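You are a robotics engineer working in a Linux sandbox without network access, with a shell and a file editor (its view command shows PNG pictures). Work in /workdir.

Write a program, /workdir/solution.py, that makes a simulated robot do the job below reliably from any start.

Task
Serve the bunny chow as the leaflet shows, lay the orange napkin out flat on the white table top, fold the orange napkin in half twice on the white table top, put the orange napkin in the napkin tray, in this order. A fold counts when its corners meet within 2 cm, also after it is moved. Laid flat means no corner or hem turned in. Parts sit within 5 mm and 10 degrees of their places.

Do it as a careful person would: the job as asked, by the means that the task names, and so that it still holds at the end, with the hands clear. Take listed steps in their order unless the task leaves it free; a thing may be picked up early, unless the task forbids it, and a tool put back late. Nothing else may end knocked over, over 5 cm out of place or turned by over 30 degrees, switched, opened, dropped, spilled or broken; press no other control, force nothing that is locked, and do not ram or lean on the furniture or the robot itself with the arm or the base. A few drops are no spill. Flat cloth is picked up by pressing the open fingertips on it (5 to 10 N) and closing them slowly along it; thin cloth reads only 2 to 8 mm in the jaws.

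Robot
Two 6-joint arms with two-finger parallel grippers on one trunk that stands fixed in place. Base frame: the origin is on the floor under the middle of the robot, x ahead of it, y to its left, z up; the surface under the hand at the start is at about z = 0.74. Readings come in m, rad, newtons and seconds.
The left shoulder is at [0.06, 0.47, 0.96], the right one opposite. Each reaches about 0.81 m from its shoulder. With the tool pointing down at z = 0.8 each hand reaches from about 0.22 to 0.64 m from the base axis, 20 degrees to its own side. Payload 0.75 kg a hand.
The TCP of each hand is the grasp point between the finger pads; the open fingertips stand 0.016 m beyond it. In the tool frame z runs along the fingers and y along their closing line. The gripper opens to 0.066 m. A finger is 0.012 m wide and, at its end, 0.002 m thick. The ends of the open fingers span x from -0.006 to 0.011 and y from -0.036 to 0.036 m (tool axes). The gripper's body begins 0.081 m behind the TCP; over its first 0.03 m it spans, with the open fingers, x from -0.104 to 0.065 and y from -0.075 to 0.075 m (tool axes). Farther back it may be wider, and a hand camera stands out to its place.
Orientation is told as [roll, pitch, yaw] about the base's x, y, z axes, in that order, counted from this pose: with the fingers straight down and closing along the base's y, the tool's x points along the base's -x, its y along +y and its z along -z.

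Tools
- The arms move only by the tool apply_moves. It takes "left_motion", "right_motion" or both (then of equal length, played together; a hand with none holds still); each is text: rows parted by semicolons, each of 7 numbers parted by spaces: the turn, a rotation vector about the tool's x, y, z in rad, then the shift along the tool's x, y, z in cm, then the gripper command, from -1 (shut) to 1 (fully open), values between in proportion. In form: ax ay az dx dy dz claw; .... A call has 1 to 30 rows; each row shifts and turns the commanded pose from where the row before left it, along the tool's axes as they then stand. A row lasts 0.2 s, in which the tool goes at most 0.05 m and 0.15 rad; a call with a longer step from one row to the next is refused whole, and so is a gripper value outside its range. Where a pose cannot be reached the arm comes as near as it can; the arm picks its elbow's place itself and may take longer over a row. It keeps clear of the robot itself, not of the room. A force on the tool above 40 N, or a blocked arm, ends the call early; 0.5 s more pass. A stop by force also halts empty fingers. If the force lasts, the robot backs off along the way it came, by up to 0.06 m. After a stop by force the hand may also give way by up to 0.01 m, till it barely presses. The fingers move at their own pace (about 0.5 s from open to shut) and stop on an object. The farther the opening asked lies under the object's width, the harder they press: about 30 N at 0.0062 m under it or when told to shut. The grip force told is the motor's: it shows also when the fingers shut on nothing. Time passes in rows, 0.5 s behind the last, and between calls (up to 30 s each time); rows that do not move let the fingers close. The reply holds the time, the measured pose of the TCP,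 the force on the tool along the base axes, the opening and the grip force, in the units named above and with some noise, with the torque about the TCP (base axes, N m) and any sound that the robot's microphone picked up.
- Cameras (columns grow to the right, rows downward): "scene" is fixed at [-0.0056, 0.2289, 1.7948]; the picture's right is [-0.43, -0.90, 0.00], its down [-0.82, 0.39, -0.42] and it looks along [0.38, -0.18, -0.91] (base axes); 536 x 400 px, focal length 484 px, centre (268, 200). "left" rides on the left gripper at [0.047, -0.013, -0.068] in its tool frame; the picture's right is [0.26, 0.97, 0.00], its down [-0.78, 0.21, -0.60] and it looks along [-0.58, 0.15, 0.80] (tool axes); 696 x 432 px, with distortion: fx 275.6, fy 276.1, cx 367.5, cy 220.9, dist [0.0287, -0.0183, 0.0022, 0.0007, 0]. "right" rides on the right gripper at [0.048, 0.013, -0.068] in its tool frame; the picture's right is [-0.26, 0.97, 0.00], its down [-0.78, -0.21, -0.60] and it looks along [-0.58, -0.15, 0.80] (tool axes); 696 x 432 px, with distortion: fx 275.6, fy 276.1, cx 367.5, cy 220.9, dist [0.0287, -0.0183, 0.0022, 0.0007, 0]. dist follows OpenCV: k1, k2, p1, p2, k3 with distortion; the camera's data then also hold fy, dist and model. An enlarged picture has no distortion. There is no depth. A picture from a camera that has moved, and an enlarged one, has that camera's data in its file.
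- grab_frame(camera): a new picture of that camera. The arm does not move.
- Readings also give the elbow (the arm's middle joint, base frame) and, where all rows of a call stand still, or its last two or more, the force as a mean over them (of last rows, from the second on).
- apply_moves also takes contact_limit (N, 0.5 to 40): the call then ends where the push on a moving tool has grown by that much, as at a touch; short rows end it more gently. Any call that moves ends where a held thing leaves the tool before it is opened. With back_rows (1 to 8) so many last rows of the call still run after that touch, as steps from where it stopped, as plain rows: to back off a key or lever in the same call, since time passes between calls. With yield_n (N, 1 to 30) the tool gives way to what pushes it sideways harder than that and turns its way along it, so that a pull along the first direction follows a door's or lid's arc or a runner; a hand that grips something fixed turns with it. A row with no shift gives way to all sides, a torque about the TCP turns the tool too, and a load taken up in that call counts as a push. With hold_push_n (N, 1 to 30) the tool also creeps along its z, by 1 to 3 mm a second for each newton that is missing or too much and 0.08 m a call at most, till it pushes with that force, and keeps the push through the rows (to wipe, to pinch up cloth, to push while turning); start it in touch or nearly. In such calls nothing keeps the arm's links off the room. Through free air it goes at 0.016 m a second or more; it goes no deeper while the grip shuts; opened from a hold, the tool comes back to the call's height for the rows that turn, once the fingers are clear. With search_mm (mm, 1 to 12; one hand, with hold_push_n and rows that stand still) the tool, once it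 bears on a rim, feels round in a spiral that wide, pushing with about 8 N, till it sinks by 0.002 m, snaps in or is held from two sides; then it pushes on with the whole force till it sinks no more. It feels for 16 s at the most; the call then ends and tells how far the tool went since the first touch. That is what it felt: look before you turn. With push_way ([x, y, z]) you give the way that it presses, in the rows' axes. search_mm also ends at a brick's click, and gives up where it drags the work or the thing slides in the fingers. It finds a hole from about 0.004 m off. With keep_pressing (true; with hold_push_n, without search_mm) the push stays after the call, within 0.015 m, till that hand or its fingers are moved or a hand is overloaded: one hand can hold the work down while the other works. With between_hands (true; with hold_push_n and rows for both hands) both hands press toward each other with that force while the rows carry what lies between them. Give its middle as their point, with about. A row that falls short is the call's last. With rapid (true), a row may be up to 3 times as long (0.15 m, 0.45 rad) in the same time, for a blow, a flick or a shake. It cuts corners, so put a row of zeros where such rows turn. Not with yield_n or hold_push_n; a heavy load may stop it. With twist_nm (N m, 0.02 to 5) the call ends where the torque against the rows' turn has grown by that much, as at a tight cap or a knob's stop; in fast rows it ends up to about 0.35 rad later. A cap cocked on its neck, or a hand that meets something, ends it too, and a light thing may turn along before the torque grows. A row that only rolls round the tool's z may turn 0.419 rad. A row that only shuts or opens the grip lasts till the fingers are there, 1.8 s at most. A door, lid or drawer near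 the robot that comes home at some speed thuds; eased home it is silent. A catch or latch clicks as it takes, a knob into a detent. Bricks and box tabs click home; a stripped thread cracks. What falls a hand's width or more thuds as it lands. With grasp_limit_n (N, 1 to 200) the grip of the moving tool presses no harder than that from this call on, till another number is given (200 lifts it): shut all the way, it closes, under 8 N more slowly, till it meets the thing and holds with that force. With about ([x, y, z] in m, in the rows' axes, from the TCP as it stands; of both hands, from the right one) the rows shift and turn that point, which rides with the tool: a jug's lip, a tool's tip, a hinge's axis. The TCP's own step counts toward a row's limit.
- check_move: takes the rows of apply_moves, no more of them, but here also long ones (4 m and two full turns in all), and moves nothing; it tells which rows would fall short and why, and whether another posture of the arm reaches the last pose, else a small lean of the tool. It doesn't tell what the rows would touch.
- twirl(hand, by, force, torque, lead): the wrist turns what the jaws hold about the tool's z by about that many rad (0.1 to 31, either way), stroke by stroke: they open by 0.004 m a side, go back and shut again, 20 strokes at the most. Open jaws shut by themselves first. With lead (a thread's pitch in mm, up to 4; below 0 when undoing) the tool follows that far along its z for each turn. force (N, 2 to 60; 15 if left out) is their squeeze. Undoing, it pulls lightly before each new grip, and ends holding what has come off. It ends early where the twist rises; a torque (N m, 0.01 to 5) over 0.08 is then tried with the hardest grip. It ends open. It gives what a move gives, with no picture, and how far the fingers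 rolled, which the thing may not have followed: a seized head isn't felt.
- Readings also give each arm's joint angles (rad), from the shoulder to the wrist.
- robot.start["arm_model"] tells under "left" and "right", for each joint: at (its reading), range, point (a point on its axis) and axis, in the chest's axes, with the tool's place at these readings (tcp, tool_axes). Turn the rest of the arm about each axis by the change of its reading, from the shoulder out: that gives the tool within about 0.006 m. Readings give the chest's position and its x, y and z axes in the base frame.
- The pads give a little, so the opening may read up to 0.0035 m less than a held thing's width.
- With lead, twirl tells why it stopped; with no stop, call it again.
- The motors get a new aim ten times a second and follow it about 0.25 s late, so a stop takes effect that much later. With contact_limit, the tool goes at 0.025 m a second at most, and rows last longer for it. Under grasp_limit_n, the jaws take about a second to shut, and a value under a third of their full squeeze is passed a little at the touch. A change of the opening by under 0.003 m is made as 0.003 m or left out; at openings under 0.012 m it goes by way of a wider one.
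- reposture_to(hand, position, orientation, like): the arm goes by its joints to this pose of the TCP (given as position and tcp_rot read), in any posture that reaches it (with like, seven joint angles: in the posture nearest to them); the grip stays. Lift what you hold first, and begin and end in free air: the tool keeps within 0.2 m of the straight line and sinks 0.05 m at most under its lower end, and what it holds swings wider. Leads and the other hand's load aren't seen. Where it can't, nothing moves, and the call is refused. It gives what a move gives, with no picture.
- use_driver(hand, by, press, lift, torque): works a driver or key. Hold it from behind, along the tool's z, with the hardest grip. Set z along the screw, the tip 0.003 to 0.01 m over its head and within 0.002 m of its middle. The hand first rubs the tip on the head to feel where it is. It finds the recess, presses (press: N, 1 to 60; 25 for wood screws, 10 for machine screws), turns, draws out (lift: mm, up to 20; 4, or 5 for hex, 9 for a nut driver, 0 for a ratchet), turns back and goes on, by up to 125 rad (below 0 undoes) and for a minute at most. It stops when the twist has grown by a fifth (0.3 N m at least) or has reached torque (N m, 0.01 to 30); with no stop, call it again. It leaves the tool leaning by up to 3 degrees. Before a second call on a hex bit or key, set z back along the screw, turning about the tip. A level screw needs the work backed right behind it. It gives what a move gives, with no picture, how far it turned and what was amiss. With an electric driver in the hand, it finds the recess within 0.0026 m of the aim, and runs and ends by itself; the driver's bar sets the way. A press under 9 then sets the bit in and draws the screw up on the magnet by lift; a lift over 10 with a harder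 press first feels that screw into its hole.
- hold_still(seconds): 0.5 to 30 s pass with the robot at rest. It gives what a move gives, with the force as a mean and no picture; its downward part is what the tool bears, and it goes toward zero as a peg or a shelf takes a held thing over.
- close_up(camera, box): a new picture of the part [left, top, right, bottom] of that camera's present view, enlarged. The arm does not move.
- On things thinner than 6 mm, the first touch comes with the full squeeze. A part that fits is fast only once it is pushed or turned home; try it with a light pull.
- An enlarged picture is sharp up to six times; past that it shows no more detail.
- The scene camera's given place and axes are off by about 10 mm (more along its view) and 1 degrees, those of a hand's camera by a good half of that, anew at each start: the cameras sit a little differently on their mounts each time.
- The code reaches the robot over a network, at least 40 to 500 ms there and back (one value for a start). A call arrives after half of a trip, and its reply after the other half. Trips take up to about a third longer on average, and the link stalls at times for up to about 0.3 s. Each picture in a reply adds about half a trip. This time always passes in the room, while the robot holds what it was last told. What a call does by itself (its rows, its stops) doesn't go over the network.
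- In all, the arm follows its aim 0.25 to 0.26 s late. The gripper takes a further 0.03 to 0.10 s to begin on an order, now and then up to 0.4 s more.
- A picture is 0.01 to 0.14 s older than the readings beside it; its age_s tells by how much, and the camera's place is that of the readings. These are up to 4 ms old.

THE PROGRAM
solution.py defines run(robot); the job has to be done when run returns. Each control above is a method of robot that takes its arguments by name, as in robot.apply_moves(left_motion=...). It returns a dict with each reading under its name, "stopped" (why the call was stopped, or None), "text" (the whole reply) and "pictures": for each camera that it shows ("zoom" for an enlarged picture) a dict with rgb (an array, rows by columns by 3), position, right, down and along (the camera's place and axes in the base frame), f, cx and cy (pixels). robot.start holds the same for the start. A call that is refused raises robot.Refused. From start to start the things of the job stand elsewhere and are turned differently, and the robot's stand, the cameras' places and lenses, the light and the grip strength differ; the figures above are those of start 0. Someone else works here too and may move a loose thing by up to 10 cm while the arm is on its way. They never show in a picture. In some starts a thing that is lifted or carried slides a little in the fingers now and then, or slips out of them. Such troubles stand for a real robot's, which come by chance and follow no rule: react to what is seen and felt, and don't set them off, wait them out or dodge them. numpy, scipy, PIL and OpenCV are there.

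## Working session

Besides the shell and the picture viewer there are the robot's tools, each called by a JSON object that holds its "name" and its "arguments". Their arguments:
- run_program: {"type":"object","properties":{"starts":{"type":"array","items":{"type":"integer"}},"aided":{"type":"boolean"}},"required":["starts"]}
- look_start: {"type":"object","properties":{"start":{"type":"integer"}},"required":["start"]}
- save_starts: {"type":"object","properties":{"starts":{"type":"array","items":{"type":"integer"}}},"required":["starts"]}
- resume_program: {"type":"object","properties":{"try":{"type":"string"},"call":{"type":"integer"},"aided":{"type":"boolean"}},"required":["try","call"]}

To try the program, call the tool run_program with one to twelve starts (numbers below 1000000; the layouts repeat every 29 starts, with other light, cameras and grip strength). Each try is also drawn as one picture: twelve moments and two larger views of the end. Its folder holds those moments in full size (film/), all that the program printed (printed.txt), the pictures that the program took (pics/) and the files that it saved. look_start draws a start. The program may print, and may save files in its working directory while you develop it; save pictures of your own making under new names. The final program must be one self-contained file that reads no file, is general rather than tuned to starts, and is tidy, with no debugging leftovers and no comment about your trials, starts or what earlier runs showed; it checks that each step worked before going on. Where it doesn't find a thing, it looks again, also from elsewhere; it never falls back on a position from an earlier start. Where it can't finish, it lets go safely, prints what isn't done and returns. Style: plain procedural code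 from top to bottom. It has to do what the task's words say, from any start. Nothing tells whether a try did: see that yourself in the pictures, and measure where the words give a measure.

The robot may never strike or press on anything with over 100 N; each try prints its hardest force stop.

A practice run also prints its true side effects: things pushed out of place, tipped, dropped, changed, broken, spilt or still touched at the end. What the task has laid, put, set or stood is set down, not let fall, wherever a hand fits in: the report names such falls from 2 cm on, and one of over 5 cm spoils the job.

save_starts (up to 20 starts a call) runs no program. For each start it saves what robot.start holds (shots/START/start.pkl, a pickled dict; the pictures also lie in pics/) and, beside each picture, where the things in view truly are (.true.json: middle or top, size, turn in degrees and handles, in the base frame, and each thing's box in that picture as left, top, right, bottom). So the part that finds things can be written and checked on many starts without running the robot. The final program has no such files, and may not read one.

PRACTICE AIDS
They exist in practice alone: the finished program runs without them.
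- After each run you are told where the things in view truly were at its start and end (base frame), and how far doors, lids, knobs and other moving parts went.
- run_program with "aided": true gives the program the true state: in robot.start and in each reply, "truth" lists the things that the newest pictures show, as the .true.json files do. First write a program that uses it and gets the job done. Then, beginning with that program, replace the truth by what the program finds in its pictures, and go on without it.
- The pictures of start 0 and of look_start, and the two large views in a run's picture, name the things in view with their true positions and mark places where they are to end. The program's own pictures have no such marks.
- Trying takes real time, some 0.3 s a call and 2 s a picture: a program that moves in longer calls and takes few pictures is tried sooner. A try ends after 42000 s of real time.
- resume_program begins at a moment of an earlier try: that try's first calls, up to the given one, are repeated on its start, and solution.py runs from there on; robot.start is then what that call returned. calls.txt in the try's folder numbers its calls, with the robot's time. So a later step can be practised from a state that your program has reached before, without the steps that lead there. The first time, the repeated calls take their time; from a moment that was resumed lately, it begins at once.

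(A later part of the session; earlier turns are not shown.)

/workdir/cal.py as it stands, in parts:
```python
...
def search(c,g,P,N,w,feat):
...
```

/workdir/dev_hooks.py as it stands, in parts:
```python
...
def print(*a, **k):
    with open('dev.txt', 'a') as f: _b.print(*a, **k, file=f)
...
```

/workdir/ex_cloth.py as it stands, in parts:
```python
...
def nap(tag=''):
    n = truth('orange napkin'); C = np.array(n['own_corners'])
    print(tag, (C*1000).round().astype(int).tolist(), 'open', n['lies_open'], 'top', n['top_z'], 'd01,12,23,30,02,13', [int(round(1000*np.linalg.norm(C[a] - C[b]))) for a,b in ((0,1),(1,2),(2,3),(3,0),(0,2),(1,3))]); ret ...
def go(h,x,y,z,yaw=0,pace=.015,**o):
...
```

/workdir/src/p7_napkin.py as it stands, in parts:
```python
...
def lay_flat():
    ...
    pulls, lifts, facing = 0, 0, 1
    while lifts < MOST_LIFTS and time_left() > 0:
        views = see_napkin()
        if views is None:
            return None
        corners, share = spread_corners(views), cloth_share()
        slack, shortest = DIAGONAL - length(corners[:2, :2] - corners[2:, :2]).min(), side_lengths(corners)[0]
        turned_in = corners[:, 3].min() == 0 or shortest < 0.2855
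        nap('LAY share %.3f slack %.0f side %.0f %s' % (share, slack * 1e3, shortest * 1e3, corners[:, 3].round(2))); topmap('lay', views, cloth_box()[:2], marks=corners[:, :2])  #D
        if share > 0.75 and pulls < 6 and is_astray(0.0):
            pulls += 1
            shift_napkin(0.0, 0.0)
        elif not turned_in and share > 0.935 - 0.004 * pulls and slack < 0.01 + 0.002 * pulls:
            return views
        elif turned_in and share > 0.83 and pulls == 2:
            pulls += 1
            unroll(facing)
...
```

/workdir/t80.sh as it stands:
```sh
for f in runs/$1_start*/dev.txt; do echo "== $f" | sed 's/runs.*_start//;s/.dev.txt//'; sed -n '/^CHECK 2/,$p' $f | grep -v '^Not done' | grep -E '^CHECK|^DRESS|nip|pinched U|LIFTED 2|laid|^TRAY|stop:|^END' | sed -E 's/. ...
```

```bash
cd /workdir && cat > t81.py <<'E'
import glob,re,numpy as np,sys
rows=[]
for f in sorted(glob.glob('runs/1[89][0-9]_*/dev.txt')+glob.glob('runs/2*/dev.txt')):
    L=open(f).read().split('\n');last=None;cur=None
    for l in L:
        m=re.search(r'LIFTED 2 seen \[\[(\d+), (\d+)\], \[(\d+), (\d+)\]\].*\[(0\.\d+), (0\.\d+)\]',l)
        if m: last=[float(x) for x in m.groups()];cur=None
        m=re.search(r'CHECK 4 true (\d+) top (\d+) excess \[\s*(-?\d+)\.\s+(-?\d+)\.\] unfilled ([-\d.]+) hump (\w+)',l)
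        if m and last:
            v=[float(x) for x in m.groups()]
            if cur is None: cur=dict(f=f[5:-8],lift=last,v=v,tray=None);rows.append(cur)
        m=re.search(r'TRAY max (\d+)',l)
        if m and cur: cur['tray']=int(m.group(1))
for r in rows:
    v=r['v'];r['mess']=max(max(abs(v[2]),abs(v[3]))/9,v[4]/.066,v[5]/16)
    R=np.array(r['lift'][:4]).reshape(2,2);r['un']=max(np.abs(R-119).max()/9,np.abs(np.diff(R)).max()/6.5)
if __name__=='__main__':
  for r in sorted(rows,key=lambda r:r['mess']):
    v=r['v'];print(r['f'].replace('_start','/'),'%.2f'%r['mess'],'T%d'%v[0],'>',r['tray'],'ex %d,%d u%d h%d'%(v[2],v[3],v[4]*1e3,v[5] if v[5]==v[5] else -1),'| %d,%d %d,%d'%tuple(r['lift'][:4]),'g%.0f,%.0f'%(r['lift'][4]*1e4,r['lift'][5]*1e4),'%.1f'%r['un'])
E
python3 t81.py | head -130
```

```text
182/79 0.50 T23 > 21 ex 1,1 u31 h8 | 118,122 116,118 g26,35 0.6
190/95 0.56 T13 > 7 ex -1,1 u32 h9 | 120,119 121,120 g25,28 0.2
182/77 0.62 T15 > 12 ex 1,3 u39 h10 | 122,125 120,120 g41,50 0.7
190/90 0.62 T9 > 6 ex -3,1 u35 h10 | 119,115 123,117 g55,31 0.9
190/93 0.62 T13 > 7 ex 0,0 u38 h10 | 120,118 121,120 g37,25 0.3
193/119 0.62 T12 > 7 ex -1,-1 u29 h10 | 117,119 122,122 g24,40 0.3
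193/92 0.62 T14 > 12 ex 1,3 u38 h10 | 123,121 120,119 g23,25 0.4
196/120 0.62 T16 > 9 ex 1,1 u30 h10 | 117,122 122,123 g40,31 0.8
198/107 0.62 T16 > 18 ex -1,-1 u10 h10 | 119,122 122,118 g41,38 0.6
198/113 0.62 T12 > 10 ex 0,0 u38 h10 | 121,122 124,120 g35,30 0.6
198/94 0.65 T10 > 7 ex 1,1 u43 h10 | 117,121 120,120 g36,31 0.6
195/115 0.68 T13 > 8 ex 1,2 u45 h10 | 119,117 125,118 g34,34 1.1
196/98 0.68 T8 > 5 ex 1,3 u45 h10 | 122,120 122,122 g38,34 0.3
182/80 0.69 T12 > 8 ex -1,3 u43 h11 | 119,119 117,118 g39,55 0.2
182/87 0.69 T16 > 10 ex -1,1 u36 h11 | 120,119 121,123 g26,51 0.4
197/110 0.69 T7 > None ex 1,2 u39 h11 | 120,116 121,119 g33,27 0.6
190/91 0.70 T15 > 12 ex 2,4 u46 h11 | 121,124 125,121 g44,31 0.7
196/96 0.70 T10 > 4 ex 1,2 u46 h8 | 123,122 123,122 g45,45 0.4
198/104 0.70 T11 > 9 ex 1,3 u46 h10 | 120,122 122,120 g20,35 0.3
198/93 0.70 T9 > 4 ex 0,3 u46 h11 | 119,118 121,117 g32,30 0.6
190/110 0.71 T17 > 9 ex 1,5 u47 h11 | 119,122 119,125 g33,24 0.9
193/120 0.71 T12 > 6 ex 1,2 u47 h10 | 120,122 124,120 g25,25 0.6
196/117 0.71 T9 > None ex 1,3 u47 h9 | 119,119 122,124 g36,40 0.6
197/100 0.71 T12 > None ex -1,5 u47 h9 | 117,118 120,122 g24,39 0.3
190/94 0.74 T19 > 9 ex 1,3 u49 h10 | 125,123 115,123 g44,32 1.2
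196/115 0.75 T9 > 5 ex 2,3 u43 h12 | 122,117 122,121 g37,34 0.8
197/120 0.75 T11 > 7 ex -1,0 u33 h12 | 119,122 125,122 g37,28 0.7
198/105 0.75 T14 > 10 ex 1,1 u38 h12 | 120,118 119,120 g31,29 0.3
196/99 0.76 T16 > 9 ex 0,1 u50 h11 | 119,115 124,120 g34,28 0.6
193/115 0.77 T12 > 6 ex 1,1 u51 h11 | 119,118 123,119 g26,31 0.6
193/99 0.77 T14 > 8 ex -1,1 u51 h9 | 118,117 118,118 g24,30 0.2
195/101 0.81 T18 > None ex 1,1 u33 h13 | 119,119 125,119 g34,32 0.9
197/98 0.81 T10 > None ex -1,3 u38 h13 | 116,118 120,117 g34,27 0.5
190/91 0.83 T29 > None ex 3,5 u55 h11 | 121,119 125,118 g26,29 1.1
190/92 0.88 T24 > None ex 2,7 u54 h14 | 119,118 120,116 g23,31 0.6
192/98 0.91 T18 > None ex 3,5 u60 h11 | 118,119 124,119 g23,23 0.8
182/83 0.94 T22 > 14 ex 3,5 u56 h15 | 121,117 121,123 g23,23 0.6
190/115 0.94 T20 > None ex 1,5 u57 h15 | 120,116 122,120 g25,22 0.6
196/116 0.94 T14 > 10 ex 3,3 u62 h14 | 120,117 123,118 g35,28 0.8
190/100 1.00 T26 > None ex 2,9 u61 h11 | 119,123 122,120 g33,24 0.6
198/102 1.05 T22 > 20 ex 3,9 u69 h10 | 116,118 119,113 g36,31 0.9
190/91 1.06 T25 > None ex 1,5 u70 h17 | 121,120 126,121 g26,26 0.8
196/101 1.06 T26 > None ex -1,1 u28 h17 | 119,119 124,117 g35,29 1.1
182/82 1.12 T23 > 15 ex 0,4 u57 h18 | 123,121 123,119 g38,25 0.6
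182/85 1.14 T23 > 21 ex 3,5 u75 h14 | 120,117 124,123 g22,26 0.6
190/100 1.14 T17 > 14 ex 4,10 u75 h5 | 119,115 126,116 g27,30 1.5
192/117 1.17 T91 > None ex 2,9 u77 h18 | 120,120 120,117 g20,24 0.5
197/118 1.17 T21 > 13 ex 5,9 u77 h10 | 115,118 120,112 g32,30 1.2
193/100 1.19 T29 > 17 ex 1,4 u62 h19 | 118,117 122,120 g21,27 0.3
193/98 1.22 T25 > 19 ex 9,11 u78 h12 | 123,121 124,116 g27,23 1.2
196/111 1.22 T22 > 10 ex 7,11 u76 h9 | 121,120 118,117 g32,30 0.2
192/120 1.23 T16 > None ex 5,8 u81 h19 | 121,119 121,122 g28,25 0.3
195/118 1.23 T79 > 20 ex -1,8 u81 h12 | 121,123 124,125 g41,39 0.7
192/119 1.32 T46 > 8 ex 8,10 u87 h17 | 115,121 126,119 g24,24 1.1
195/99 1.38 T17 > 19 ex 1,7 u91 h15 | 121,119 126,122 g44,32 0.8
198/106 1.39 T55 > 46 ex 7,7 u92 h13 | 122,119 122,120 g33,25 0.5
195/100 1.44 T47 > 43 ex 3,11 u95 h18 | 117,118 124,119 g45,33 0.8
190/115 1.44 T32 > 29 ex 11,13 u92 h14 | 123,126 127,119 g27,31 1.2
192/118 1.44 T39 > 31 ex 3,13 u77 h20 | 115,120 123,118 g23,23 0.8
195/120 1.44 T53 > 51 ex 7,13 u94 h12 | 126,121 123,114 g47,34 1.4
182/78 1.48 T34 > 27 ex 11,11 u98 h12 | 116,119 119,127 g24,29 1.2
190/115 1.48 T30 > None ex 4,7 u98 h18 | 121,117 126,121 g24,24 0.8
193/89 1.53 T37 > None ex 8,10 u101 h21 | 114,122 114,127 g19,34 2.0
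198/112 1.56 T34 > 28 ex 5,14 u100 h13 | 121,116 110,116 g32,24 1.0
182/81 1.56 T27 > 16 ex 6,8 u103 h20 | 122,118 120,123 g43,26 0.6
195/96 1.67 T57 > 22 ex 1,5 u110 h14 | 120,118 125,122 g38,35 0.7
190/93 1.78 T37 > None ex 7,16 u113 h10 | 124,116 114,118 g39,30 1.2
182/84 1.79 T50 > 49 ex 11,14 u118 h16 | 124,121 127,113 g41,26 2.2
193/110 1.86 T39 > None ex 7,14 u123 h11 | 117,123 121,118 g33,42 0.9
193/118 1.98 T80 > None ex 5,16 u131 h20 | 116,122 107,115 g16,25 1.3
182/88 2.33 T53 > 49 ex 2,21 u124 h16 | 129,119 109,125 g22,22 2.5
190/96 2.33 T83 > 71 ex 6,21 u137 h18 | 125,124 117,126 g24,19 1.4
196/100 2.67 T66 > 68 ex 14,23 u176 h9 | 117,119 124,127 g27,24 0.9
190/99 2.89 T72 > None ex 23,26 u188 h15 | 120,118 124,122 g24,22 0.6
193/90 3.22 T89 > None ex 15,29 u180 h9 | 119,118 122,120 g27,20 0.3
190/89 3.38 T107 > None ex 27,29 u223 h12 | 128,120 113,121 g25,97 1.2
196/118 3.50 T93 > None ex 24,29 u231 h9 | 124,122 122,135 g39,25 2.0
190/96 3.67 T86 > None ex 33,33 u222 h7 | 127,126 118,126 g42,99 1.2
195/98 3.78 T94 > None ex 27,34 u232 h13 | 122,120 130,130 g30,30 1.2
198/95 4.00 T83 > None ex 18,36 u208 h17 | 124,120 124,123 g34,19 0.6
195/110 4.56 T128 > None ex -5,28 u301 h3 | 131,130 134,137 g39,36 2.0
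190/96 5.44 T109 > None ex 38,49 u274 h9 | 118,122 129,122 g38,22 1.1
192/121 6.11 T180 > None ex 31,55 u292 h18 | 123,121 123,123 g18,20 0.4
192/122 6.11 T172 > None ex 19,55 u276 h18 | 119,115 120,122 g23,20 0.6
193/96 9.33 T219 > None ex 15,84 u271 h24 | 142,135 130,122 g18,19 2.6
192/124 12.78 T254 > None ex 9,115 u238 h22 | 130,123 128,124 g15,22 1.2
```

```bash
cd /workdir && for s in 97 103 112 107 94; do echo "== $s"; grep -E "^LAY|pair|span|stroke|unroll|checkpoint flat|stop|no corner" runs/198_start$s/dev.txt | sed -e 's/array//g' -e "s/d01,12,23,30,02,13//" | awk '/^LAY/{printf "\nLAY %s sl%s sd%s ",$3,$5,$7; match($0,/\[[^]]*\]/); printf "%s ",substr($0,RSTART,RLENGTH); match($0,/open.*/); printf "%s",substr($0,RSTART+5,RLENGTH); next} /pair/{printf " | pair %s n=%d",$2,gsub(/left|right/,"")} /span/{printf " span %.3f",$2} /stroke/{printf " stroke"} /unroll/{printf " unroll"} /stop/{printf " STOP"} /no corner/{printf " nc"}' | tr -s ' ' | cut -c1-170; echo; done
```

```text
== 97

LAY 0.286 sl221 sd116 [0.38 0. 0.84 0. ] 0.3 top 51 [67, 95, 202, 103, 140, 163] | pair 1 n=2 stroke
LAY 0.367 sl215 sd129 [0.37 0. 0.83 0. ] 0.38 top 50 [71, 160, 255, 126, 209, 181] | pair 1 n=2 nc span 0.222
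LAY 0.901 sl38 sd260 [0. 0.53 0.94 0.55] 0.93 top 21 [246, 281, 270, 256, 369, 375]
LAY 0.915 sl20 sd267 [0.34 0.9 0.97 0.59] 0.94 top 9 [286, 287, 273, 271, 393, 396]
LAY 0.943 sl12 sd272 [0.32 0.87 0.95 0.77] 0.97 top 8 [292, 292, 277, 278, 412, 394] unroll unroll
LAY 0.948 sl9 sd286 [0. 0.92 0.92 0.78] 0.98 top 8 [293, 292, 284, 282, 410, 404]
LAY 0.955 sl6 sd287 [0. 0.93 0.95 0.71] 0.98 top 9 [293, 295, 287, 283, 411, 408]
LAY 0.957 sl4 sd287 [0. 0.89 0.98 0.76] 0.99 top 9 [292, 295, 287, 283, 411, 407]
LAY 0.958 sl4 sd289 [0. 0.89 0.96 0.78] 0.98 top 9 [292, 295, 287, 283, 410, 408] | pair -1 n=2 span 0.237
LAY 0.925 sl16 sd274 [0. 0.32 0.82 0.75] 0.94 top 16 [284, 293, 287, 265, 403, 395]
LAY 0.945 sl11 sd285 [0. 0.94 0.76 0.73] 0.98 top 11 [287, 292, 287, 280, 412, 399]
LAY 0.957 sl3 sd287 [0. 0.74 0.93 0.65] 0.99 top 11 [292, 294, 288, 282, 411, 406] unroll unroll
LAY 0.947 sl7 sd285 [0. 0.84 0.87 0.62] 0.98 top 11 [292, 292, 287, 281, 411, 405]
LAY 0.958 sl3 sd287 [0. 0.93 0.93 0.66] 0.99 top 10 [294, 294, 287, 283, 411, 408]
LAY 0.956 sl4 sd288 [0. 0.88 0.89 0.72] 0.98 top 9 [293, 294, 288, 283, 410, 409]
LAY 0.955 sl4 sd289 [0. 0.82 0.95 0.73] 0.98 top 9 [293, 294, 288, 283, 410, 408] | pair -1 n=2 span 0.239
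LAY 0.953 sl10 sd284 [0. 0.84 0.71 0.81] 0.98 top 9 [289, 289, 287, 280, 409, 401]
LAY 0.957 sl6 sd287 [0. 0.75 0.85 0.79] 1.0 top 9 [290, 294, 288, 281, 410, 406]

== 103

LAY 0.362 sl200 sd119 [0.48 0. 0.96 0. ] 0.38 top 54 [65, 124, 219, 137, 160, 190] | pair 1 n=2 stroke
LAY 0.448 sl177 sd113 [0. 0.48 0.9 0. ] 0.46 top 46 [94, 161, 239, 154, 233, 200] | pair 1 n=2 span 0.199
LAY 0.901 sl41 sd265 [0. 0.9 0.94 0.64] 0.92 top 17 [291, 285, 251, 282, 411, 372]
LAY 0.930 sl17 sd260 [0.3 0.9 0.98 0.74] 0.98 top 19 [292, 291, 274, 274, 405, 394]
LAY 0.895 sl20 sd250 [0.35 0.95 0.94 0.73] 0.94 top 21 [286, 289, 269, 266, 393, 392] unroll unroll
LAY 0.923 sl17 sd272 [0.32 0.89 0.94 0.72] 0.95 top 14 [289, 286, 276, 283, 396, 406]
LAY 0.946 sl9 sd273 [0.32 0.89 0.96 0.73] 0.98 top 13 [290, 293, 281, 285, 408, 405]
LAY 0.954 sl14 sd271 [0. 0.95 0.94 0.77] 0.99 top 13 [291, 294, 282, 285, 411, 403]
LAY 0.931 sl14 sd265 [0. 0.95 0.94 0.77] 0.96 top 13 [289, 291, 279, 279, 403, 402] | pair -1 n=2 span 0.231
LAY 0.862 sl32 sd236 [0.35 0.68 0.78 0.83] 0.87 top 19 [280, 288, 278, 233, 381, 380]
LAY 0.940 sl23 sd265 [0. 0.75 0.7 0.85] 0.97 top 13 [289, 289, 279, 259, 405, 384]
LAY 0.970 sl3 sd280 [0.36 0.77 0.89 0.76] 1.0 top 9 [293, 297, 280, 277, 414, 396] unroll unroll
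LAY 0.962 sl7 sd278 [0.35 0.81 0.74 0.76] 0.98 top 10 [293, 293, 278, 277, 413, 393]
LAY 0.971 sl3 sd278 [0.37 0.88 0.79 0.84] 0.99 top 7 [294, 295, 280, 277, 414, 396]
LAY 0.972 sl5 sd285 [0.37 0.96 0.73 0.75] 0.99 top 8 [295, 293, 280, 280, 418, 394]
LAY 0.973 sl3 sd282 [0.37 0.95 0.8 0.8 ] 1.0 top 7 [296, 294, 280, 279, 415, 397] | pair 1 n=2 nc span 0.230

== 112
 STOP
LAY 0.244 sl225 sd120 [0.56 0. 0.51 0.93] 0.26 top 72 [62, 123, 199, 94, 156, 150] | pair 1 n=2 span 0.209
LAY 0.868 sl40 sd262 [0.89 0. 0.98 0.67] 0.89 top 23 [246, 270, 275, 260, 351, 391]
LAY 0.865 sl31 sd256 [0.9 0.34 0.96 0.72] 0.9 top 16 [239, 288, 287, 254, 369, 384]
LAY 0.921 sl26 sd263 [0.86 0. 0.97 0.62] 0.96 top 17 [253, 292, 292, 259, 365, 406] unroll unroll
LAY 0.923 sl11 sd274 [0.91 0.51 0.96 0.68] 0.96 top 15 [261, 291, 292, 277, 388, 403]
LAY 0.947 sl12 sd274 [0.93 0.32 0.93 0.59] 0.97 top 18 [263, 293, 293, 275, 383, 410]
LAY 0.928 sl8 sd274 [0.89 0.75 0.95 0.76] 0.96 top 13 [262, 292, 293, 281, 393, 404]
LAY 0.949 sl6 sd280 [0.93 0.62 0.99 0.66] 0.99 top 14 [268, 295, 293, 281, 393, 410] | pair -1 n=2 span 0.224
LAY 0.918 sl10 sd274 [0.94 0.42 0.95 0.66] 0.94 top 19 [276, 293, 291, 262, 386, 406]
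LAY 0.924 sl14 sd279 [0.9 0. 0.92 0.67] 0.96 top 12 [276, 290, 293, 270, 394, 405]
LAY 0.924 sl13 sd286 [0.85 0.47 0.93 0.69] 0.95 top 13 [287, 289, 293, 277, 411, 400]
LAY 0.942 sl4 sd288 [0.91 0.57 0.96 0.69] 0.97 top 12 [292, 295, 294, 280, 412, 409]

== 107

LAY 0.298 sl221 sd117 [0.48 0. 0. 0.94] 0.31 top 67 [87, 123, 198, 110, 160, 182] | pair 1 n=2
LAY 0.324 sl193 sd134 [0.47 0. 0.39 0.88] 0.34 top 52 [101, 119, 208, 115, 169, 196] | pair 1 n=2 span 0.149
LAY 0.566 sl162 sd198 [0. 0.58 0.93 0.76] 0.57 top 26 [220, 246, 210, 147, 354, 129] | pair -1 n=2 span 0.184
LAY 0.872 sl19 sd272 [0.44 0.8 0.88 0.76] 0.9 top 22 [273, 283, 284, 267, 397, 385]
LAY 0.903 sl20 sd277 [0.36 0.89 0.94 0.83] 0.93 top 22 [279, 285, 286, 276, 411, 385]
LAY 0.955 sl11 sd287 [0. 0.84 0.89 0.78] 0.97 top 9 [291, 293, 287, 278, 414, 399] unroll unroll
LAY 0.956 sl12 sd289 [0. 0.78 0.93 0.82] 0.98 top 9 [293, 294, 284, 282, 415, 400]
LAY 0.975 sl-2 sd294 [0.3 0.88 0.93 0.81] 1.0 top 7 [294, 295, 288, 283, 413, 406]

== 94
 STOP
LAY 0.319 sl231 sd123 [0.82 0. 0.76 0. ] 0.33 top 61 [96, 85, 226, 141, 136, 227] | pair 1 n=2 stroke
LAY 0.450 sl173 sd129 [0. 0. 0.3 0.94] 0.47 top 58 [89, 213, 248, 145, 232, 224] | pair 1 n=2 stroke
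LAY 0.673 sl117 sd184 [0.36 0. 0. 0.79] 0.69 top 42 [125, 275, 276, 196, 311, 280] | pair 1 n=2 span 0.230
LAY 0.892 sl23 sd258 [0.35 0.91 0.95 0.39] 0.93 top 16 [287, 257, 275, 280, 395, 382]
LAY 0.929 sl22 sd273 [0. 0.91 0.98 0.65] 0.96 top 14 [288, 274, 286, 287, 411, 391]
LAY 0.960 sl3 sd287 [0. 0.95 0.93 0.88] 0.98 top 8 [293, 294, 287, 284, 412, 407] unroll unroll
LAY 0.957 sl6 sd288 [0. 0.9 0.94 0.85] 0.97 top 9 [293, 291, 290, 287, 411, 410]
LAY 0.953 sl6 sd288 [0.34 0.92 0.98 0.82] 0.98 top 8 [291, 293, 289, 288, 408, 413]
```

```bash
cd /workdir && python3 - <<'E'
import glob,cv2,numpy as np
ims=[]
for s,idx in ((97,[8,15,17]),(103,[8,15]),(94,[5,7]),(107,[7]),(112,[11]),(105,[-1])):
    fs=sorted(glob.glob('runs/198_start%d/x*_lay.png'%s))
    for i in idx:
        im=cv2.imread(fs[i]);im=im[40:300,40:300] if s!=112 else im[340:600,40:300];im=cv2.resize(im,(390,390),interpolation=cv2.INTER_CUBIC);cv2.putText(im,'%d:%d'%(s,i),(2,14),0,.5,(0,160,0),2);ims.append(im)
cv2.imwrite('v/a.png',np.vstack([np.hstack(ims[:5]),np.hstack(ims[5:])]))
E
```

```text
(no output)
```

View /workdir/v/a.png

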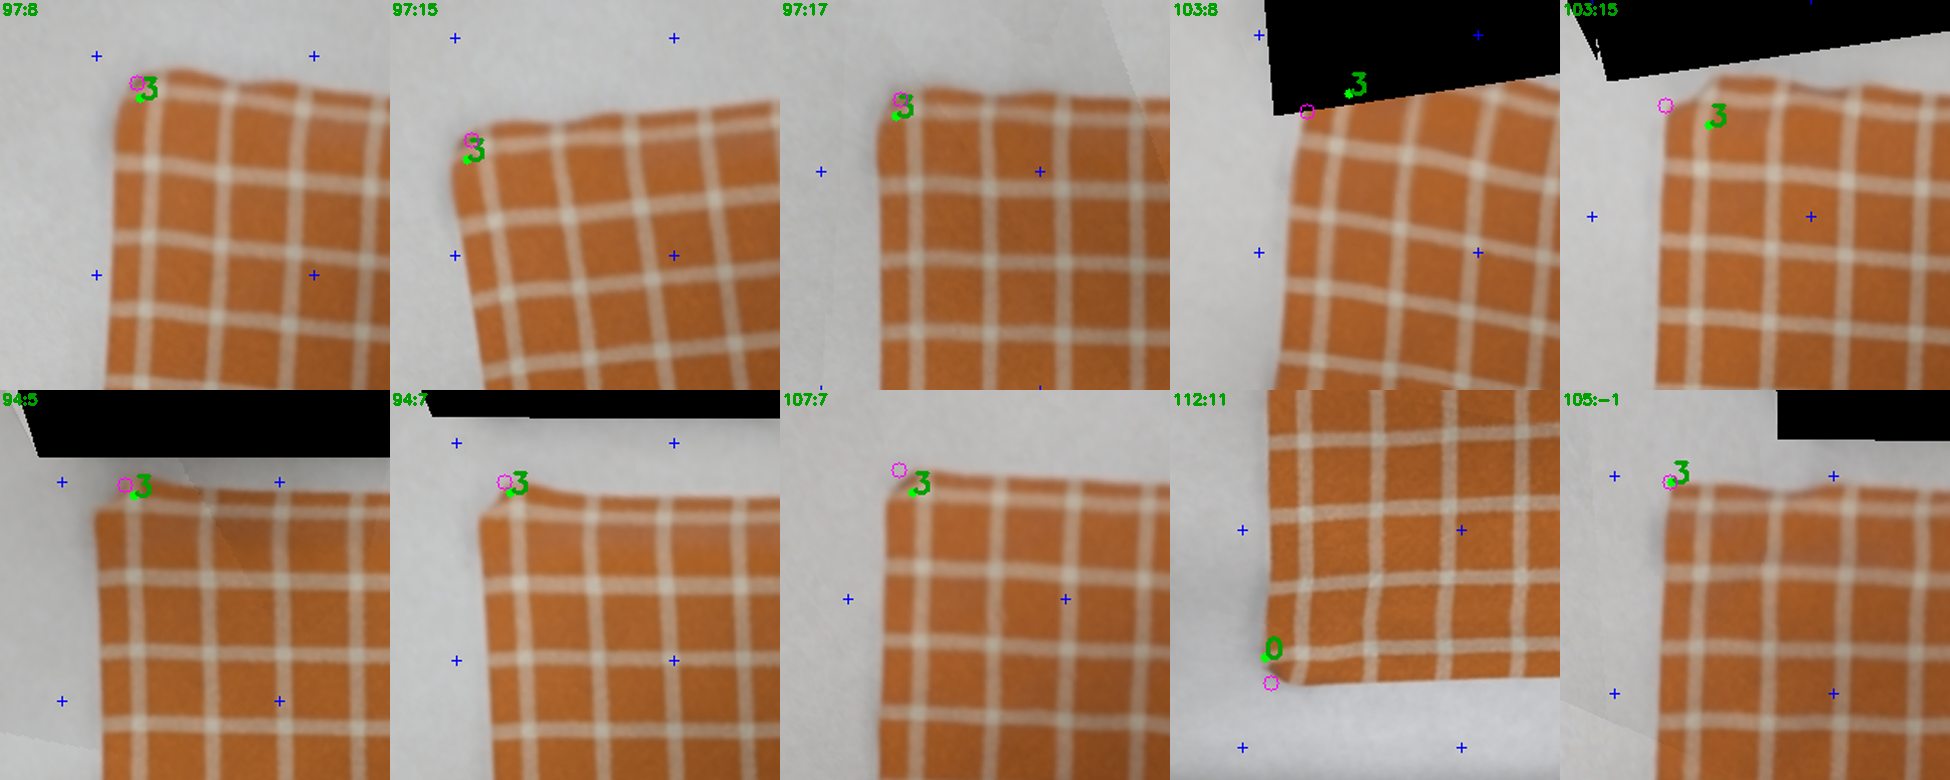

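```bash
cd /workdir && for s in 97 103 94 107 112; do echo "== $s"; grep -E "^LAY|span" -A0 runs/198_start$s/dev.txt | grep LAY | sed -e 's/.*\] \([-0-9]*,[-0-9]*,[-0-9]* \)/\1/' -e 's/open.*//' | awk '{split($4,a,",");split($1,b,",");printf "%s/%s ",b[3],a[3]}'; echo; done; for f in runs/19[0-8]_*/dev.txt; do grep -B1 "checkpoint flat" $f | grep ^LAY | sed -e "s/d01,12,23,30,02,13//" -e 's/LAY share//' -e 's/[-0-9]*,[-0-9]*,\([-0-9]*\)/\1/g' -e "s|^|${f:5:12} |" | tr -s ' '; done | tail -50
```

```text
== 97
1/0 1/1 1/1 1/1 1/1 1/8 1/9 1/9 1/9 3/9 2/9 2/9 2/9 2/9 1/9 1/9 1/9 1/9 
== 103
1/1 1/1 1/1 1/7 1/9 1/1 1/1 1/1 1/1 5/1 1/1 2/1 2/1 2/1 2/1 2/1 
== 94
1/1 1/1 1/1 1/1 1/1 1/1 1/1 1/1 
== 107
0/2 1/2 1/1 1/9 1/9 1/7 1/7 1/7 
== 112
0/1 1/7 1/7 1/7 1/7 1/7 1/7 1/7 1/7 1/7 1/7 1/7 
190_start90/ 0.954 slack 7 [0.86 0.88 0.91 0.57] 1 1 5 4 open 0.98 top 12 [293, 288, 290, 293, 407, 417]
190_start91/ 0.967 slack 13 [0.62 0.55 0.88 0.67] 1 1 7 1 open 1.0 top 14 [272, 296, 292, 286, 395, 415]
190_start91/ 0.939 slack 9 [0.81 0.92 0.64 0.48] 12 10 7 1 open 0.96 top 14 [274, 277, 291, 288, 412, 387]
190_start91/ 0.937 slack 9 [0.86 0.92 0.62 0.76] 5 2 1 3 open 0.96 top 10 [280, 292, 292, 295, 409, 410]
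190_start92/ 0.961 slack 5 [0.88 0.92 0.85 0.58] 1 1 2 5 open 0.99 top 9 [294, 290, 288, 293, 410, 414]
190_start93/ 0.945 slack 9 [0.79 0.92 0.96 0.67] 1 1 5 2 open 0.98 top 15 [294, 287, 294, 290, 404, 419]
190_start93/ 0.952 slack 9 [0.81 0.85 0.84 0.68] 1 1 1 3 open 0.98 top 8 [291, 294, 288, 292, 411, 413]
190_start94/ 0.953 slack 6 [0.35 0.96 0.91 0.74] 1 1 2 1 open 0.98 top 8 [293, 293, 290, 287, 408, 414]
190_start95/ 0.952 slack 7 [0.87 0.93 0.98 0.55] 1 1 1 3 open 0.99 top 12 [294, 287, 295, 292, 412, 414]
190_start96/ 0.948 slack 7 [0.9 0.92 0.99 0.53] 1 1 3 1 open 0.98 top 13 [292, 288, 293, 291, 407, 417]
190_start96/ 0.955 slack 13 [0.76 0.83 0.32 0.65] 1 8 4 14 open 0.98 top 14 [293, 281, 273, 281, 408, 389]
190_start96/ 0.936 slack 13 [0.88 0.96 0.32 0.57] 1 10 4 11 open 0.96 top 12 [291, 287, 272, 271, 408, 385]
190_start99/ 0.948 slack 13 [0.83 0.92 0.92 0.38] 2 1 1 6 open 0.99 top 7 [294, 286, 289, 291, 413, 407]
196_start100 0.942 slack 11 [0.84 0.96 0.95 0.84] 2 1 3 5 open 0.97 top 9 [290, 291, 293, 284, 417, 401]
196_start101 0.962 slack 0 [0.86 0.97 0.97 0.7 ] 1 1 8 3 open 0.98 top 8 [296, 290, 289, 291, 412, 413]
196_start111 0.956 slack 2 [0.88 0.86 0.94 0.78] 1 1 1 1 open 0.99 top 6 [294, 294, 294, 294, 416, 416]
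196_start115 0.946 slack 7 [0.81 0.92 0.97 0.78] 1 1 2 1 open 0.98 top 10 [295, 288, 296, 294, 414, 415]
196_start116 0.947 slack 5 [0.8 0.91 0.93 0.77] 1 1 4 3 open 0.98 top 11 [295, 293, 293, 294, 417, 414]
196_start117 0.948 slack 5 [0.82 0.97 0.95 0.69] 2 1 4 1 open 0.97 top 16 [293, 286, 291, 294, 410, 413]
196_start118 0.957 slack 7 [0.85 0.98 0.95 0.6 ] 1 1 1 1 open 0.99 top 9 [293, 287, 290, 291, 407, 414]
196_start120 0.959 slack 5 [0.8 0.97 0.98 0.74] 6 1 3 1 open 0.98 top 11 [293, 289, 292, 291, 408, 416]
196_start96/ 0.954 slack 7 [0.77 0.85 0.94 0.66] 1 1 8 1 open 0.98 top 12 [294, 290, 291, 287, 406, 416]
196_start98/ 0.957 slack 7 [0.72 0.8 0.95 0.57] 1 1 3 1 open 0.99 top 9 [292, 286, 295, 291, 406, 417]
196_start99/ 0.948 slack 11 [0.89 0.93 0.97 0.72] 1 1 8 5 open 0.97 top 18 [292, 281, 290, 290, 401, 414]
197_start100 0.949 slack 7 [0.82 0.92 0.96 0.7 ] 1 1 3 2 open 0.98 top 7 [294, 286, 292, 293, 414, 410]
197_start110 0.959 slack 5 [0.89 0.92 0.99 0.75] 1 1 4 3 open 0.98 top 11 [293, 286, 294, 294, 408, 417]
197_start111 0.930 slack 12 [0.94 0.86 0.9 0.43] 1 1 8 1 open 0.97 top 9 [291, 290, 282, 293, 413, 404]
197_start115 0.941 slack 12 [0.87 0.88 0.94 0.76] 1 1 2 1 open 0.98 top 14 [288, 295, 296, 267, 398, 411]
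197_start116 0.952 slack 4 [0.85 0.92 0.95 0.77] 1 2 10 3 open 1.0 top 10 [293, 291, 292, 293, 409, 418]
197_start118 0.958 slack 5 [0.82 0.94 0.96 0.62] 1 1 2 1 open 0.98 top 14 [293, 288, 292, 292, 411, 413]
197_start119 0.962 slack 3 [0.89 0.89 0.98 0.67] 1 1 1 4 open 1.0 top 7 [293, 297, 294, 292, 414, 418]
197_start119 0.960 slack 4 [0.9 0.95 0.94 0.58] 1 1 1 4 open 1.0 top 10 [296, 291, 297, 296, 413, 421]
197_start120 0.959 slack 7 [0.77 0.93 0.96 0.73] 1 1 1 1 open 0.99 top 13 [294, 285, 295, 289, 406, 417]
197_start89/ 0.953 slack 5 [0.84 0.97 0.98 0.77] 1 1 8 1 open 0.97 top 15 [293, 287, 291, 292, 411, 412]
197_start89/ 0.916 slack 12 [0.78 0.97 0.9 0.77] 1 5 1 2 open 0.94 top 12 [290, 265, 287, 297, 401, 404]
197_start89/ 0.921 slack 14 [0.67 0.95 0.88 0.87] 1 5 1 1 open 0.94 top 15 [290, 264, 293, 293, 402, 404]
197_start96/ 0.915 slack 14 [0.94 0.95 0.91 0.57] 3 1 1 3 open 0.94 top 14 [296, 269, 291, 296, 402, 412]
197_start98/ 0.959 slack 4 [0.9 0.88 0.94 0.5 ] 1 1 1 3 open 0.99 top 7 [294, 289, 295, 292, 416, 413]
197_start99/ 0.937 slack 13 [0.85 0.86 0.97 0.54] 1 1 1 7 open 0.97 top 13 [291, 284, 293, 263, 388, 411]
197_start99/ 0.953 slack 9 [0.63 0.94 0.98 0.66] 1 1 1 5 open 0.99 top 9 [292, 294, 296, 283, 408, 417]
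198_start102 0.942 slack 6 side 286 [0.91 0.93 0.97 0.78] 1 2 8 1 open 0.98 top 15 [292, 287, 292, 290, 408, 413]
198_start104 0.968 slack -0 side 292 [0.88 0.86 0.95 0.73] 1 1 3 1 open 0.98 top 7 [293, 294, 292, 292, 412, 416]
198_start105 0.946 slack 6 side 288 [0.85 0.86 0.99 0.5 ] 1 1 1 1 open 0.96 top 10 [292, 287, 288, 291, 410, 409]
198_start106 0.956 slack 3 side 290 [0.93 0.94 0.99 0.75] 1 1 15 3 open 0.98 top 17 [292, 285, 285, 291, 403, 412]
198_start107 0.975 slack -2 side 294 [0.3 0.88 0.93 0.81] 1 1 2 7 open 1.0 top 7 [294, 295, 288, 283, 413, 406]
198_start112 0.942 slack 4 side 288 [0.91 0.57 0.96 0.69] 1 1 1 7 open 0.97 top 12 [292, 295, 294, 280, 412, 409]
198_start113 0.946 slack 7 side 288 [0.85 0.95 0.92 0.66] 1 1 7 6 open 0.95 top 15 [291, 285, 285, 287, 406, 406]
198_start93/ 0.959 slack 4 side 286 [0.89 0.95 0.95 0.6 ] 1 1 3 1 open 0.99 top 16 [296, 278, 292, 293, 400, 419]
198_start94/ 0.953 slack 6 side 288 [0.34 0.92 0.98 0.82] 1 1 2 1 open 0.98 top 8 [291, 293, 289, 288, 408, 413]
198_start95/ 0.952 slack 7 side 286 [0.86 0.8 0.93 0.76] 1 1 6 1 open 0.98 top 15 [289, 286, 289, 289, 402, 413]
```

```bash
cd /workdir && for r in 194 195 196 197; do echo "#### $r $(grep -h '^NIP\|NIP *=' $(ls -d runs/${r}_*|head -1)/solution.py | tr '\n' ' '|cut -c1-150)"; bash t80.sh $r | grep -v "CHECK 2" | sed -e 's/^ \[[0-9,]*\] nip \[[^]]*\] nip/ nip/' -e 's/| laid.*max \([0-9]*\).*CHECK 4 true \([0-9]*\).*/ => \2/' -e 's/| laid.*/ laid/' -e 's/\[0\.00[0-9]*,0\.00[0-9]*\] \(True\|False\)//' | grep -v '^$' | cut -c1-130; done; cat e82.py
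```

```text
#### 194 
== 100
== 101
== 109
== 110
== 115
== 118
== 119
== 120
== 89
== 92
== 98
== 99
#### 195 NIP = 0.0035     NIP=(.0035,.003)[START()%2] 
== 100
 nip [4.2/4,3.9/0] nip [3.6/9,3.9/0] | U 31 L 21  |seen [[124,122],[127,122]] true [117 124 123 128]  | [15,15] [486] the held thi
 nip [4.8/3,3.3/1] [488] the held thing left 
 nip [4.5/4,3.3/1] [490] the held thing left 
 nip [4.5/3,3.3/1] nip [4.5/4,3.3/1] [494] the held thing left 
 nip [2.4/20,3.3/1] | U 28 L 25  |seen [[117,118],[124,119]] true [114 122 121 122]   => 47
== 101
 [15,15] nip [3.4/7,3.2/3] | U 36 L 36  |seen [[119,119],[125,119]] true [122 114 122 117]   => 18
== 109
== 110
 [16,16] nip [3.6/0,3.6/1] | U 50 L 31  |seen [[127,127],[120,126]] true [110 113 115 129] 
 [16,16] nip [3.9/0,3.9/0] | U 31 L 25  |seen [[127,129],[127,136]] true [117 129 124 139] 
 [16,16] nip [3.6/0,3.6/0] | U 27 L 10  |seen [[129,132],[126,137]] true [117 126 120 151] 
 [15,14] nip [3.9/0,3.6/0] | U 21 L 11  |seen [[131,130],[134,137]] true [115 127 129 144]   => 128
== 115
 [14,16] nip [3.3/9,3.5/3] | U 33 L 32  |seen [[119,117],[125,118]] true [120 113 120 116]   => 13
== 118
 [16,15] nip [4.1/5,3.7/0] | U 31 L 27  |seen [[121,123],[124,125]] true [123 120 119 125]   => 79
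== 119
== 120
 nip [4.7/4,4.0/0] nip [4.7/4,4.0/0] nip [4.3/4,4.0/0] nip [4.3/4,4.0/0] [429] the held thing left 
 nip [2.5/22,4.0/0] | U 27 L 22  |seen [[115,122],[135,129]] true [122 122 119 131]  | [15,15] [487] the held thing left 
 nip [4.7/4,3.4/1] [489] the held thing left 
 nip [2.8/16,3.4/0] | U 53 L 42  | [491] the held thing left  |seen [[126,121],[123,114]] true [101 110 96 102]   => 53
== 92
== 96
 [15,14] nip [3.8/8,3.7/0] | U 33 L 32  |seen [[120,118],[125,122]] true [120 115 123 117]   => 57
== 98
 [16,16] nip [4.6/5,4.2/2] [448] the held thing left 
 nip [4.6/4,3.8/1] nip [4.2/6,3.8/0] nip [4.2/5,3.8/0] [454] the held thing left 
 nip [2.7/32,3.8/0] | U 62 L 34  |seen [[132,123],[117,118]] true [101 104 115 119] 
 [14,15] nip [3.0/0,3.0/0] | U 18 L 9  |seen [[122,120],[130,130]] true [117 123 130 135]   => 94
== 99
 nip [4.8/4,3.2/2] nip [4.0/7,3.2/1] [441] the held thing left 
 nip [2.6/22,3.2/2] | U 32 L 32  | [442] the held thing left  |seen [[121,119],[126,122]] true [119 116 123 119]  | [449] the held
#### 196 NIP = (0.0027, 0.0022)     NIP=((.0027,.0022),(.0018,.0013))[START()%2] 
== 100
 [14,14] nip [8.4/0,7.5/0] [411] the held thing left 
 nip [2.7/23,2.4/0] | U 29 L 25  |seen [[117,119],[124,127]] true [114 126 110 133]   => 66
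== 101
 nip [3.5/6,2.9/12] | U 34 L 36  |seen [[119,119],[124,117]] true [120 111 123 115]   => 26
== 111
 nip [3.2/6,3.0/7] | U 48 L 39  |seen [[121,120],[118,117]] true [108 110 110 123]   => 22
== 115
 nip [3.7/9,3.4/9] | U 31 L 31  |seen [[122,117],[122,121]] true [117 116 120 117]   => 9
== 116
 nip [2.1/1,2.4/1] | U 31 L 29  |seen [[136,124],[125,133]] true [116 119 126 132] 
 [15,15] nip [7.3/0,7.7/2] [505] the held thing left 
 nip [3.5/4,2.8/11] | U 59 L 32  |seen [[120,117],[123,118]] true [121 87 117 114]  | [511] the held thing left  | [516] the held 
== 117
 nip [4.0/8,2.4/3] | U 30 L 3  |seen [[126,120],[125,128]] true [111 124 121 132] 
 nip [3.6/8,4.0/12] | U 20 L 16  |seen [[119,119],[122,124]] true [117 123 117 119]   => 9
== 118
 [16,15] nip [8.0/0,8.5/0] [425] the held thing left 
 nip [2.3/28,2.5/1] | U 29 L 12  | [426] the held thing left  |seen [[121,125],[129,133]] true [122 124 127 143] 
 [16,16] nip [8.3/0,8.0/0] [463] the held thing left 
 nip [5.5/2,2.5/1] | U 16 L 11  | [465] the held thing left  |seen [[123,125],[126,135]] true [120 120 125 143]  | [471] the held 
 [16,16] nip [8.5/0,11.0/14] [529] the held thing left 
 nip [2.5/23,9.9/23] | U 27 L 30  | [531] the held thing left  |seen [[122,129],[125,127]] true [118 103 110 127]  | [538] the hel
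 [16,14] nip [8.5/0,7.8/0] [595] the held thing left 
 nip [2.5/28,2.3/1] | U 15 L 13  |seen [[122,121],[124,131]] true [119 117 103 132] 
 nip [3.9/7,2.5/0] | U 26 L 15  |seen [[124,122],[122,135]] true [118 117 96 137]   => 93
== 119
== 120
 nip [4.0/7,3.1/5] | U 38 L 40  |seen [[117,122],[122,123]] true [117 119 120 119]   => 16
== 96
 nip [4.5/6,4.5/8] | U 34 L 33  |seen [[123,122],[123,122]] true [119 114 123 112]   => 10
== 98
 [15,14] nip [8.0/0,8.4/0] [434] the held thing left 
 nip [4.9/0,3.4/9] | U 33 L 33  | [435] the held thing left  |seen [[122,120],[122,122]] true [119 119 119 120]   => 8
== 99
 nip [3.4/10,2.8/10] | U 37 L 35  |seen [[119,115],[124,120]] true [117 115 119 118]   => 16
#### 197 NIP = (0.0015, 0.0012) 
== 100
 nip [2.1/15,2.7/15] | U 31 L 30  |seen [[116,120],[124,119]] true [114 121 114 123] 
 nip [2.1/11,2.1/12] | U 22 L 15  |seen [[117,121],[122,127]] true [113 123 110 133] 
 nip [2.4/11,3.9/20] | U 23 L 20  |seen [[117,118],[120,122]] true [112 124 111 123]   => 11
== 110
 nip [3.3/13,2.1/20] | U 31 L 30  |seen [[123,119],[122,123]] true [114 125 115 127] 
 nip [3.3/13,2.4/33] | U 25 L 15  |seen [[118,117],[123,118]] true [115 120 113 123] 
 nip [3.3/12,2.4/24] | U 27 L 27  |seen [[121,118],[120,117]] true [111 119 110 121] 
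 nip [3.0/12,2.1/21] | U 27 L 23  |seen [[121,118],[121,122]] true [114 124 116 124] 
 nip [3.3/16,2.7/33] | U 34 L 32  |seen [[120,116],[121,119]] true [115 121 114 121]   => 7
== 111
== 115
== 116
 nip [2.8/17,2.4/33] | U 36 L 35  |seen [[119,117],[122,120]] true [120 115 122 116] 
 nip [3.2/15,2.4/22] | U 35 L 34  |seen [[119,115],[120,119]] true [121 112 121 116] 
 nip [3.5/9,2.1/18] | U 43 L 35  |seen [[121,115],[122,116]] true [120 102 120 112] 
 nip [3.2/15,2.4/27] | U 50 L 29  |seen [[117,117],[119,112]] true [122 96 119 107] 
 nip [3.5/10,2.4/33] | U 27 L 24  |seen [[118,115],[119,119]] true [120 115 117 114]  |END 1033.0
== 118
 nip [3.2/10,2.1/15] | U 29 L 6  |seen [[120,122],[127,129]] true [117 113 130 130] 
 nip [3.2/12,9.2/27] | U 38 L 33  |seen [[120,125],[125,118]] true [118 100 113 117] 
 nip [3.2/13,3.0/28] | U 32 L 26  |seen [[115,118],[120,112]] true [117 96 117 110]   => 22
== 119
== 120
 nip [3.7/9,2.8/11] | U 34 L 33  |seen [[119,122],[125,122]] true [118 118 118 120]   => 10
== 89
== 96
== 98
 nip [3.4/10,2.3/33] | U 35 L 34  |seen [[118,118],[122,118]] true [117 115 115 120] 
 nip [3.4/12,2.3/24] | U 24 L 25  |seen [[118,116],[122,118]] true [117 118 116 120] 
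 nip [3.4/10,2.7/33] | U 26 L 23  |seen [[116,118],[120,117]] true [114 116 113 119]   => 10
== 99
_srv=serve
def serve(name):
    r=_srv(name)
    if not r: say('SERVE FAILED',name)
    return r or name=='spoon'
_ease=ease_down
def ease_down(routes):
    _ease(routes);stack('   laid %s'%[round(gap(h)*1e4) for h in HANDS])
def settles_tidily():
    untidiness(4);t=JOB['reply']['time'];r=dress();print('DRESS',r,round(JOB['reply']['time']-t));untidiness(4);return True
def do_napkin():
    global TIME_ALLOWED
    JOB['spot']=napkin_spot();make_room()
    TIME_ALLOWED=850.
    if not fold_once(): return
    TIME_ALLOWED=1000.
    if START()%2==0:
        if fold_again() and JOB['reply']['time']<960: put_in_tray()
    else:
        while time_left()>100:
            print('OPEN',JOB['reply']['time']);open_fold();nap('OPENED %d'%JOB['reply']['time'])
            if not fold_once(): break
def clear_hands(): pass
```

```bash
cd /workdir && sed -n '/^def nip/,/^def pinch/p' runs/196_start99/solution.py; grep -h "^ *touch.*nip\|nip \[" runs/196_start{101,111,115,117,99}/dev.txt | sed 's/.*loose//' ; grep -h "nip \[" runs/197_start{110,120,98}/dev.txt | sed 's/.*loose//'
```

```text
def nip():
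    """Close the fingers on a ridge of two layers only until they just hold it: a hard squeeze drives the layers apart.  True if both hands hold it."""
    for widths in ((0.0085, 0.0085), NIP):
        play({hand: [np.r_[raised(ARM[hand]["goal"], 0.0001 * step), width] for step in (1, 0, 1, 0)] for hand, width in zip(HANDS, widths)})
        print(' nip', ['%.1f/%.0f' % (gap(h) * 1e3, JOB['reply'][h + '_grasp_force']) for h in HANDS], end='')  #D
    print()  #D
    return holds(HANDS)


def pinch(grips, sides, layers):
 [15, 16] nip ['7.7/0', '9.0/0'] nip ['3.5/6', '2.9/12']
 [15, 15] nip ['8.1/0', '8.1/0'] nip ['3.2/6', '3.0/7']
 [14, 14] nip ['7.9/0', '8.0/1'] nip ['3.7/9', '3.4/9']
 [14, 14] nip ['8.4/0', '8.0/0'] nip ['4.0/8', '2.4/3']
 [14, 14] nip ['8.8/0', '8.8/0'] nip ['3.6/8', '4.0/12']
 [16, 16] nip ['7.8/1', '7.2/1'] nip ['3.4/10', '2.8/10']
 [16, 16] nip ['6.9/0', '7.8/0'] nip ['3.3/13', '2.1/20']
 [16, 16] nip ['8.4/0', '8.4/0'] nip ['3.3/13', '2.4/33']
 [15, 16] nip ['8.1/0', '7.8/0'] nip ['3.3/12', '2.4/24']
 [16, 16] nip ['8.1/0', '7.8/0'] nip ['3.0/12', '2.1/21']
 [16, 16] nip ['8.4/0', '8.7/0'] nip ['3.3/16', '2.7/33']
 [16, 15] nip ['8.7/0', '9.0/0'] nip ['3.7/9', '2.8/11']
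 [15, 16] nip ['8.7/0', '8.4/0'] nip ['3.4/10', '2.3/33']
 [16, 15] nip ['8.7/0', '7.6/0'] nip ['3.4/12', '2.3/24']
 [15, 14] nip ['7.6/0', '8.0/0'] nip ['3.4/10', '2.7/33']
```

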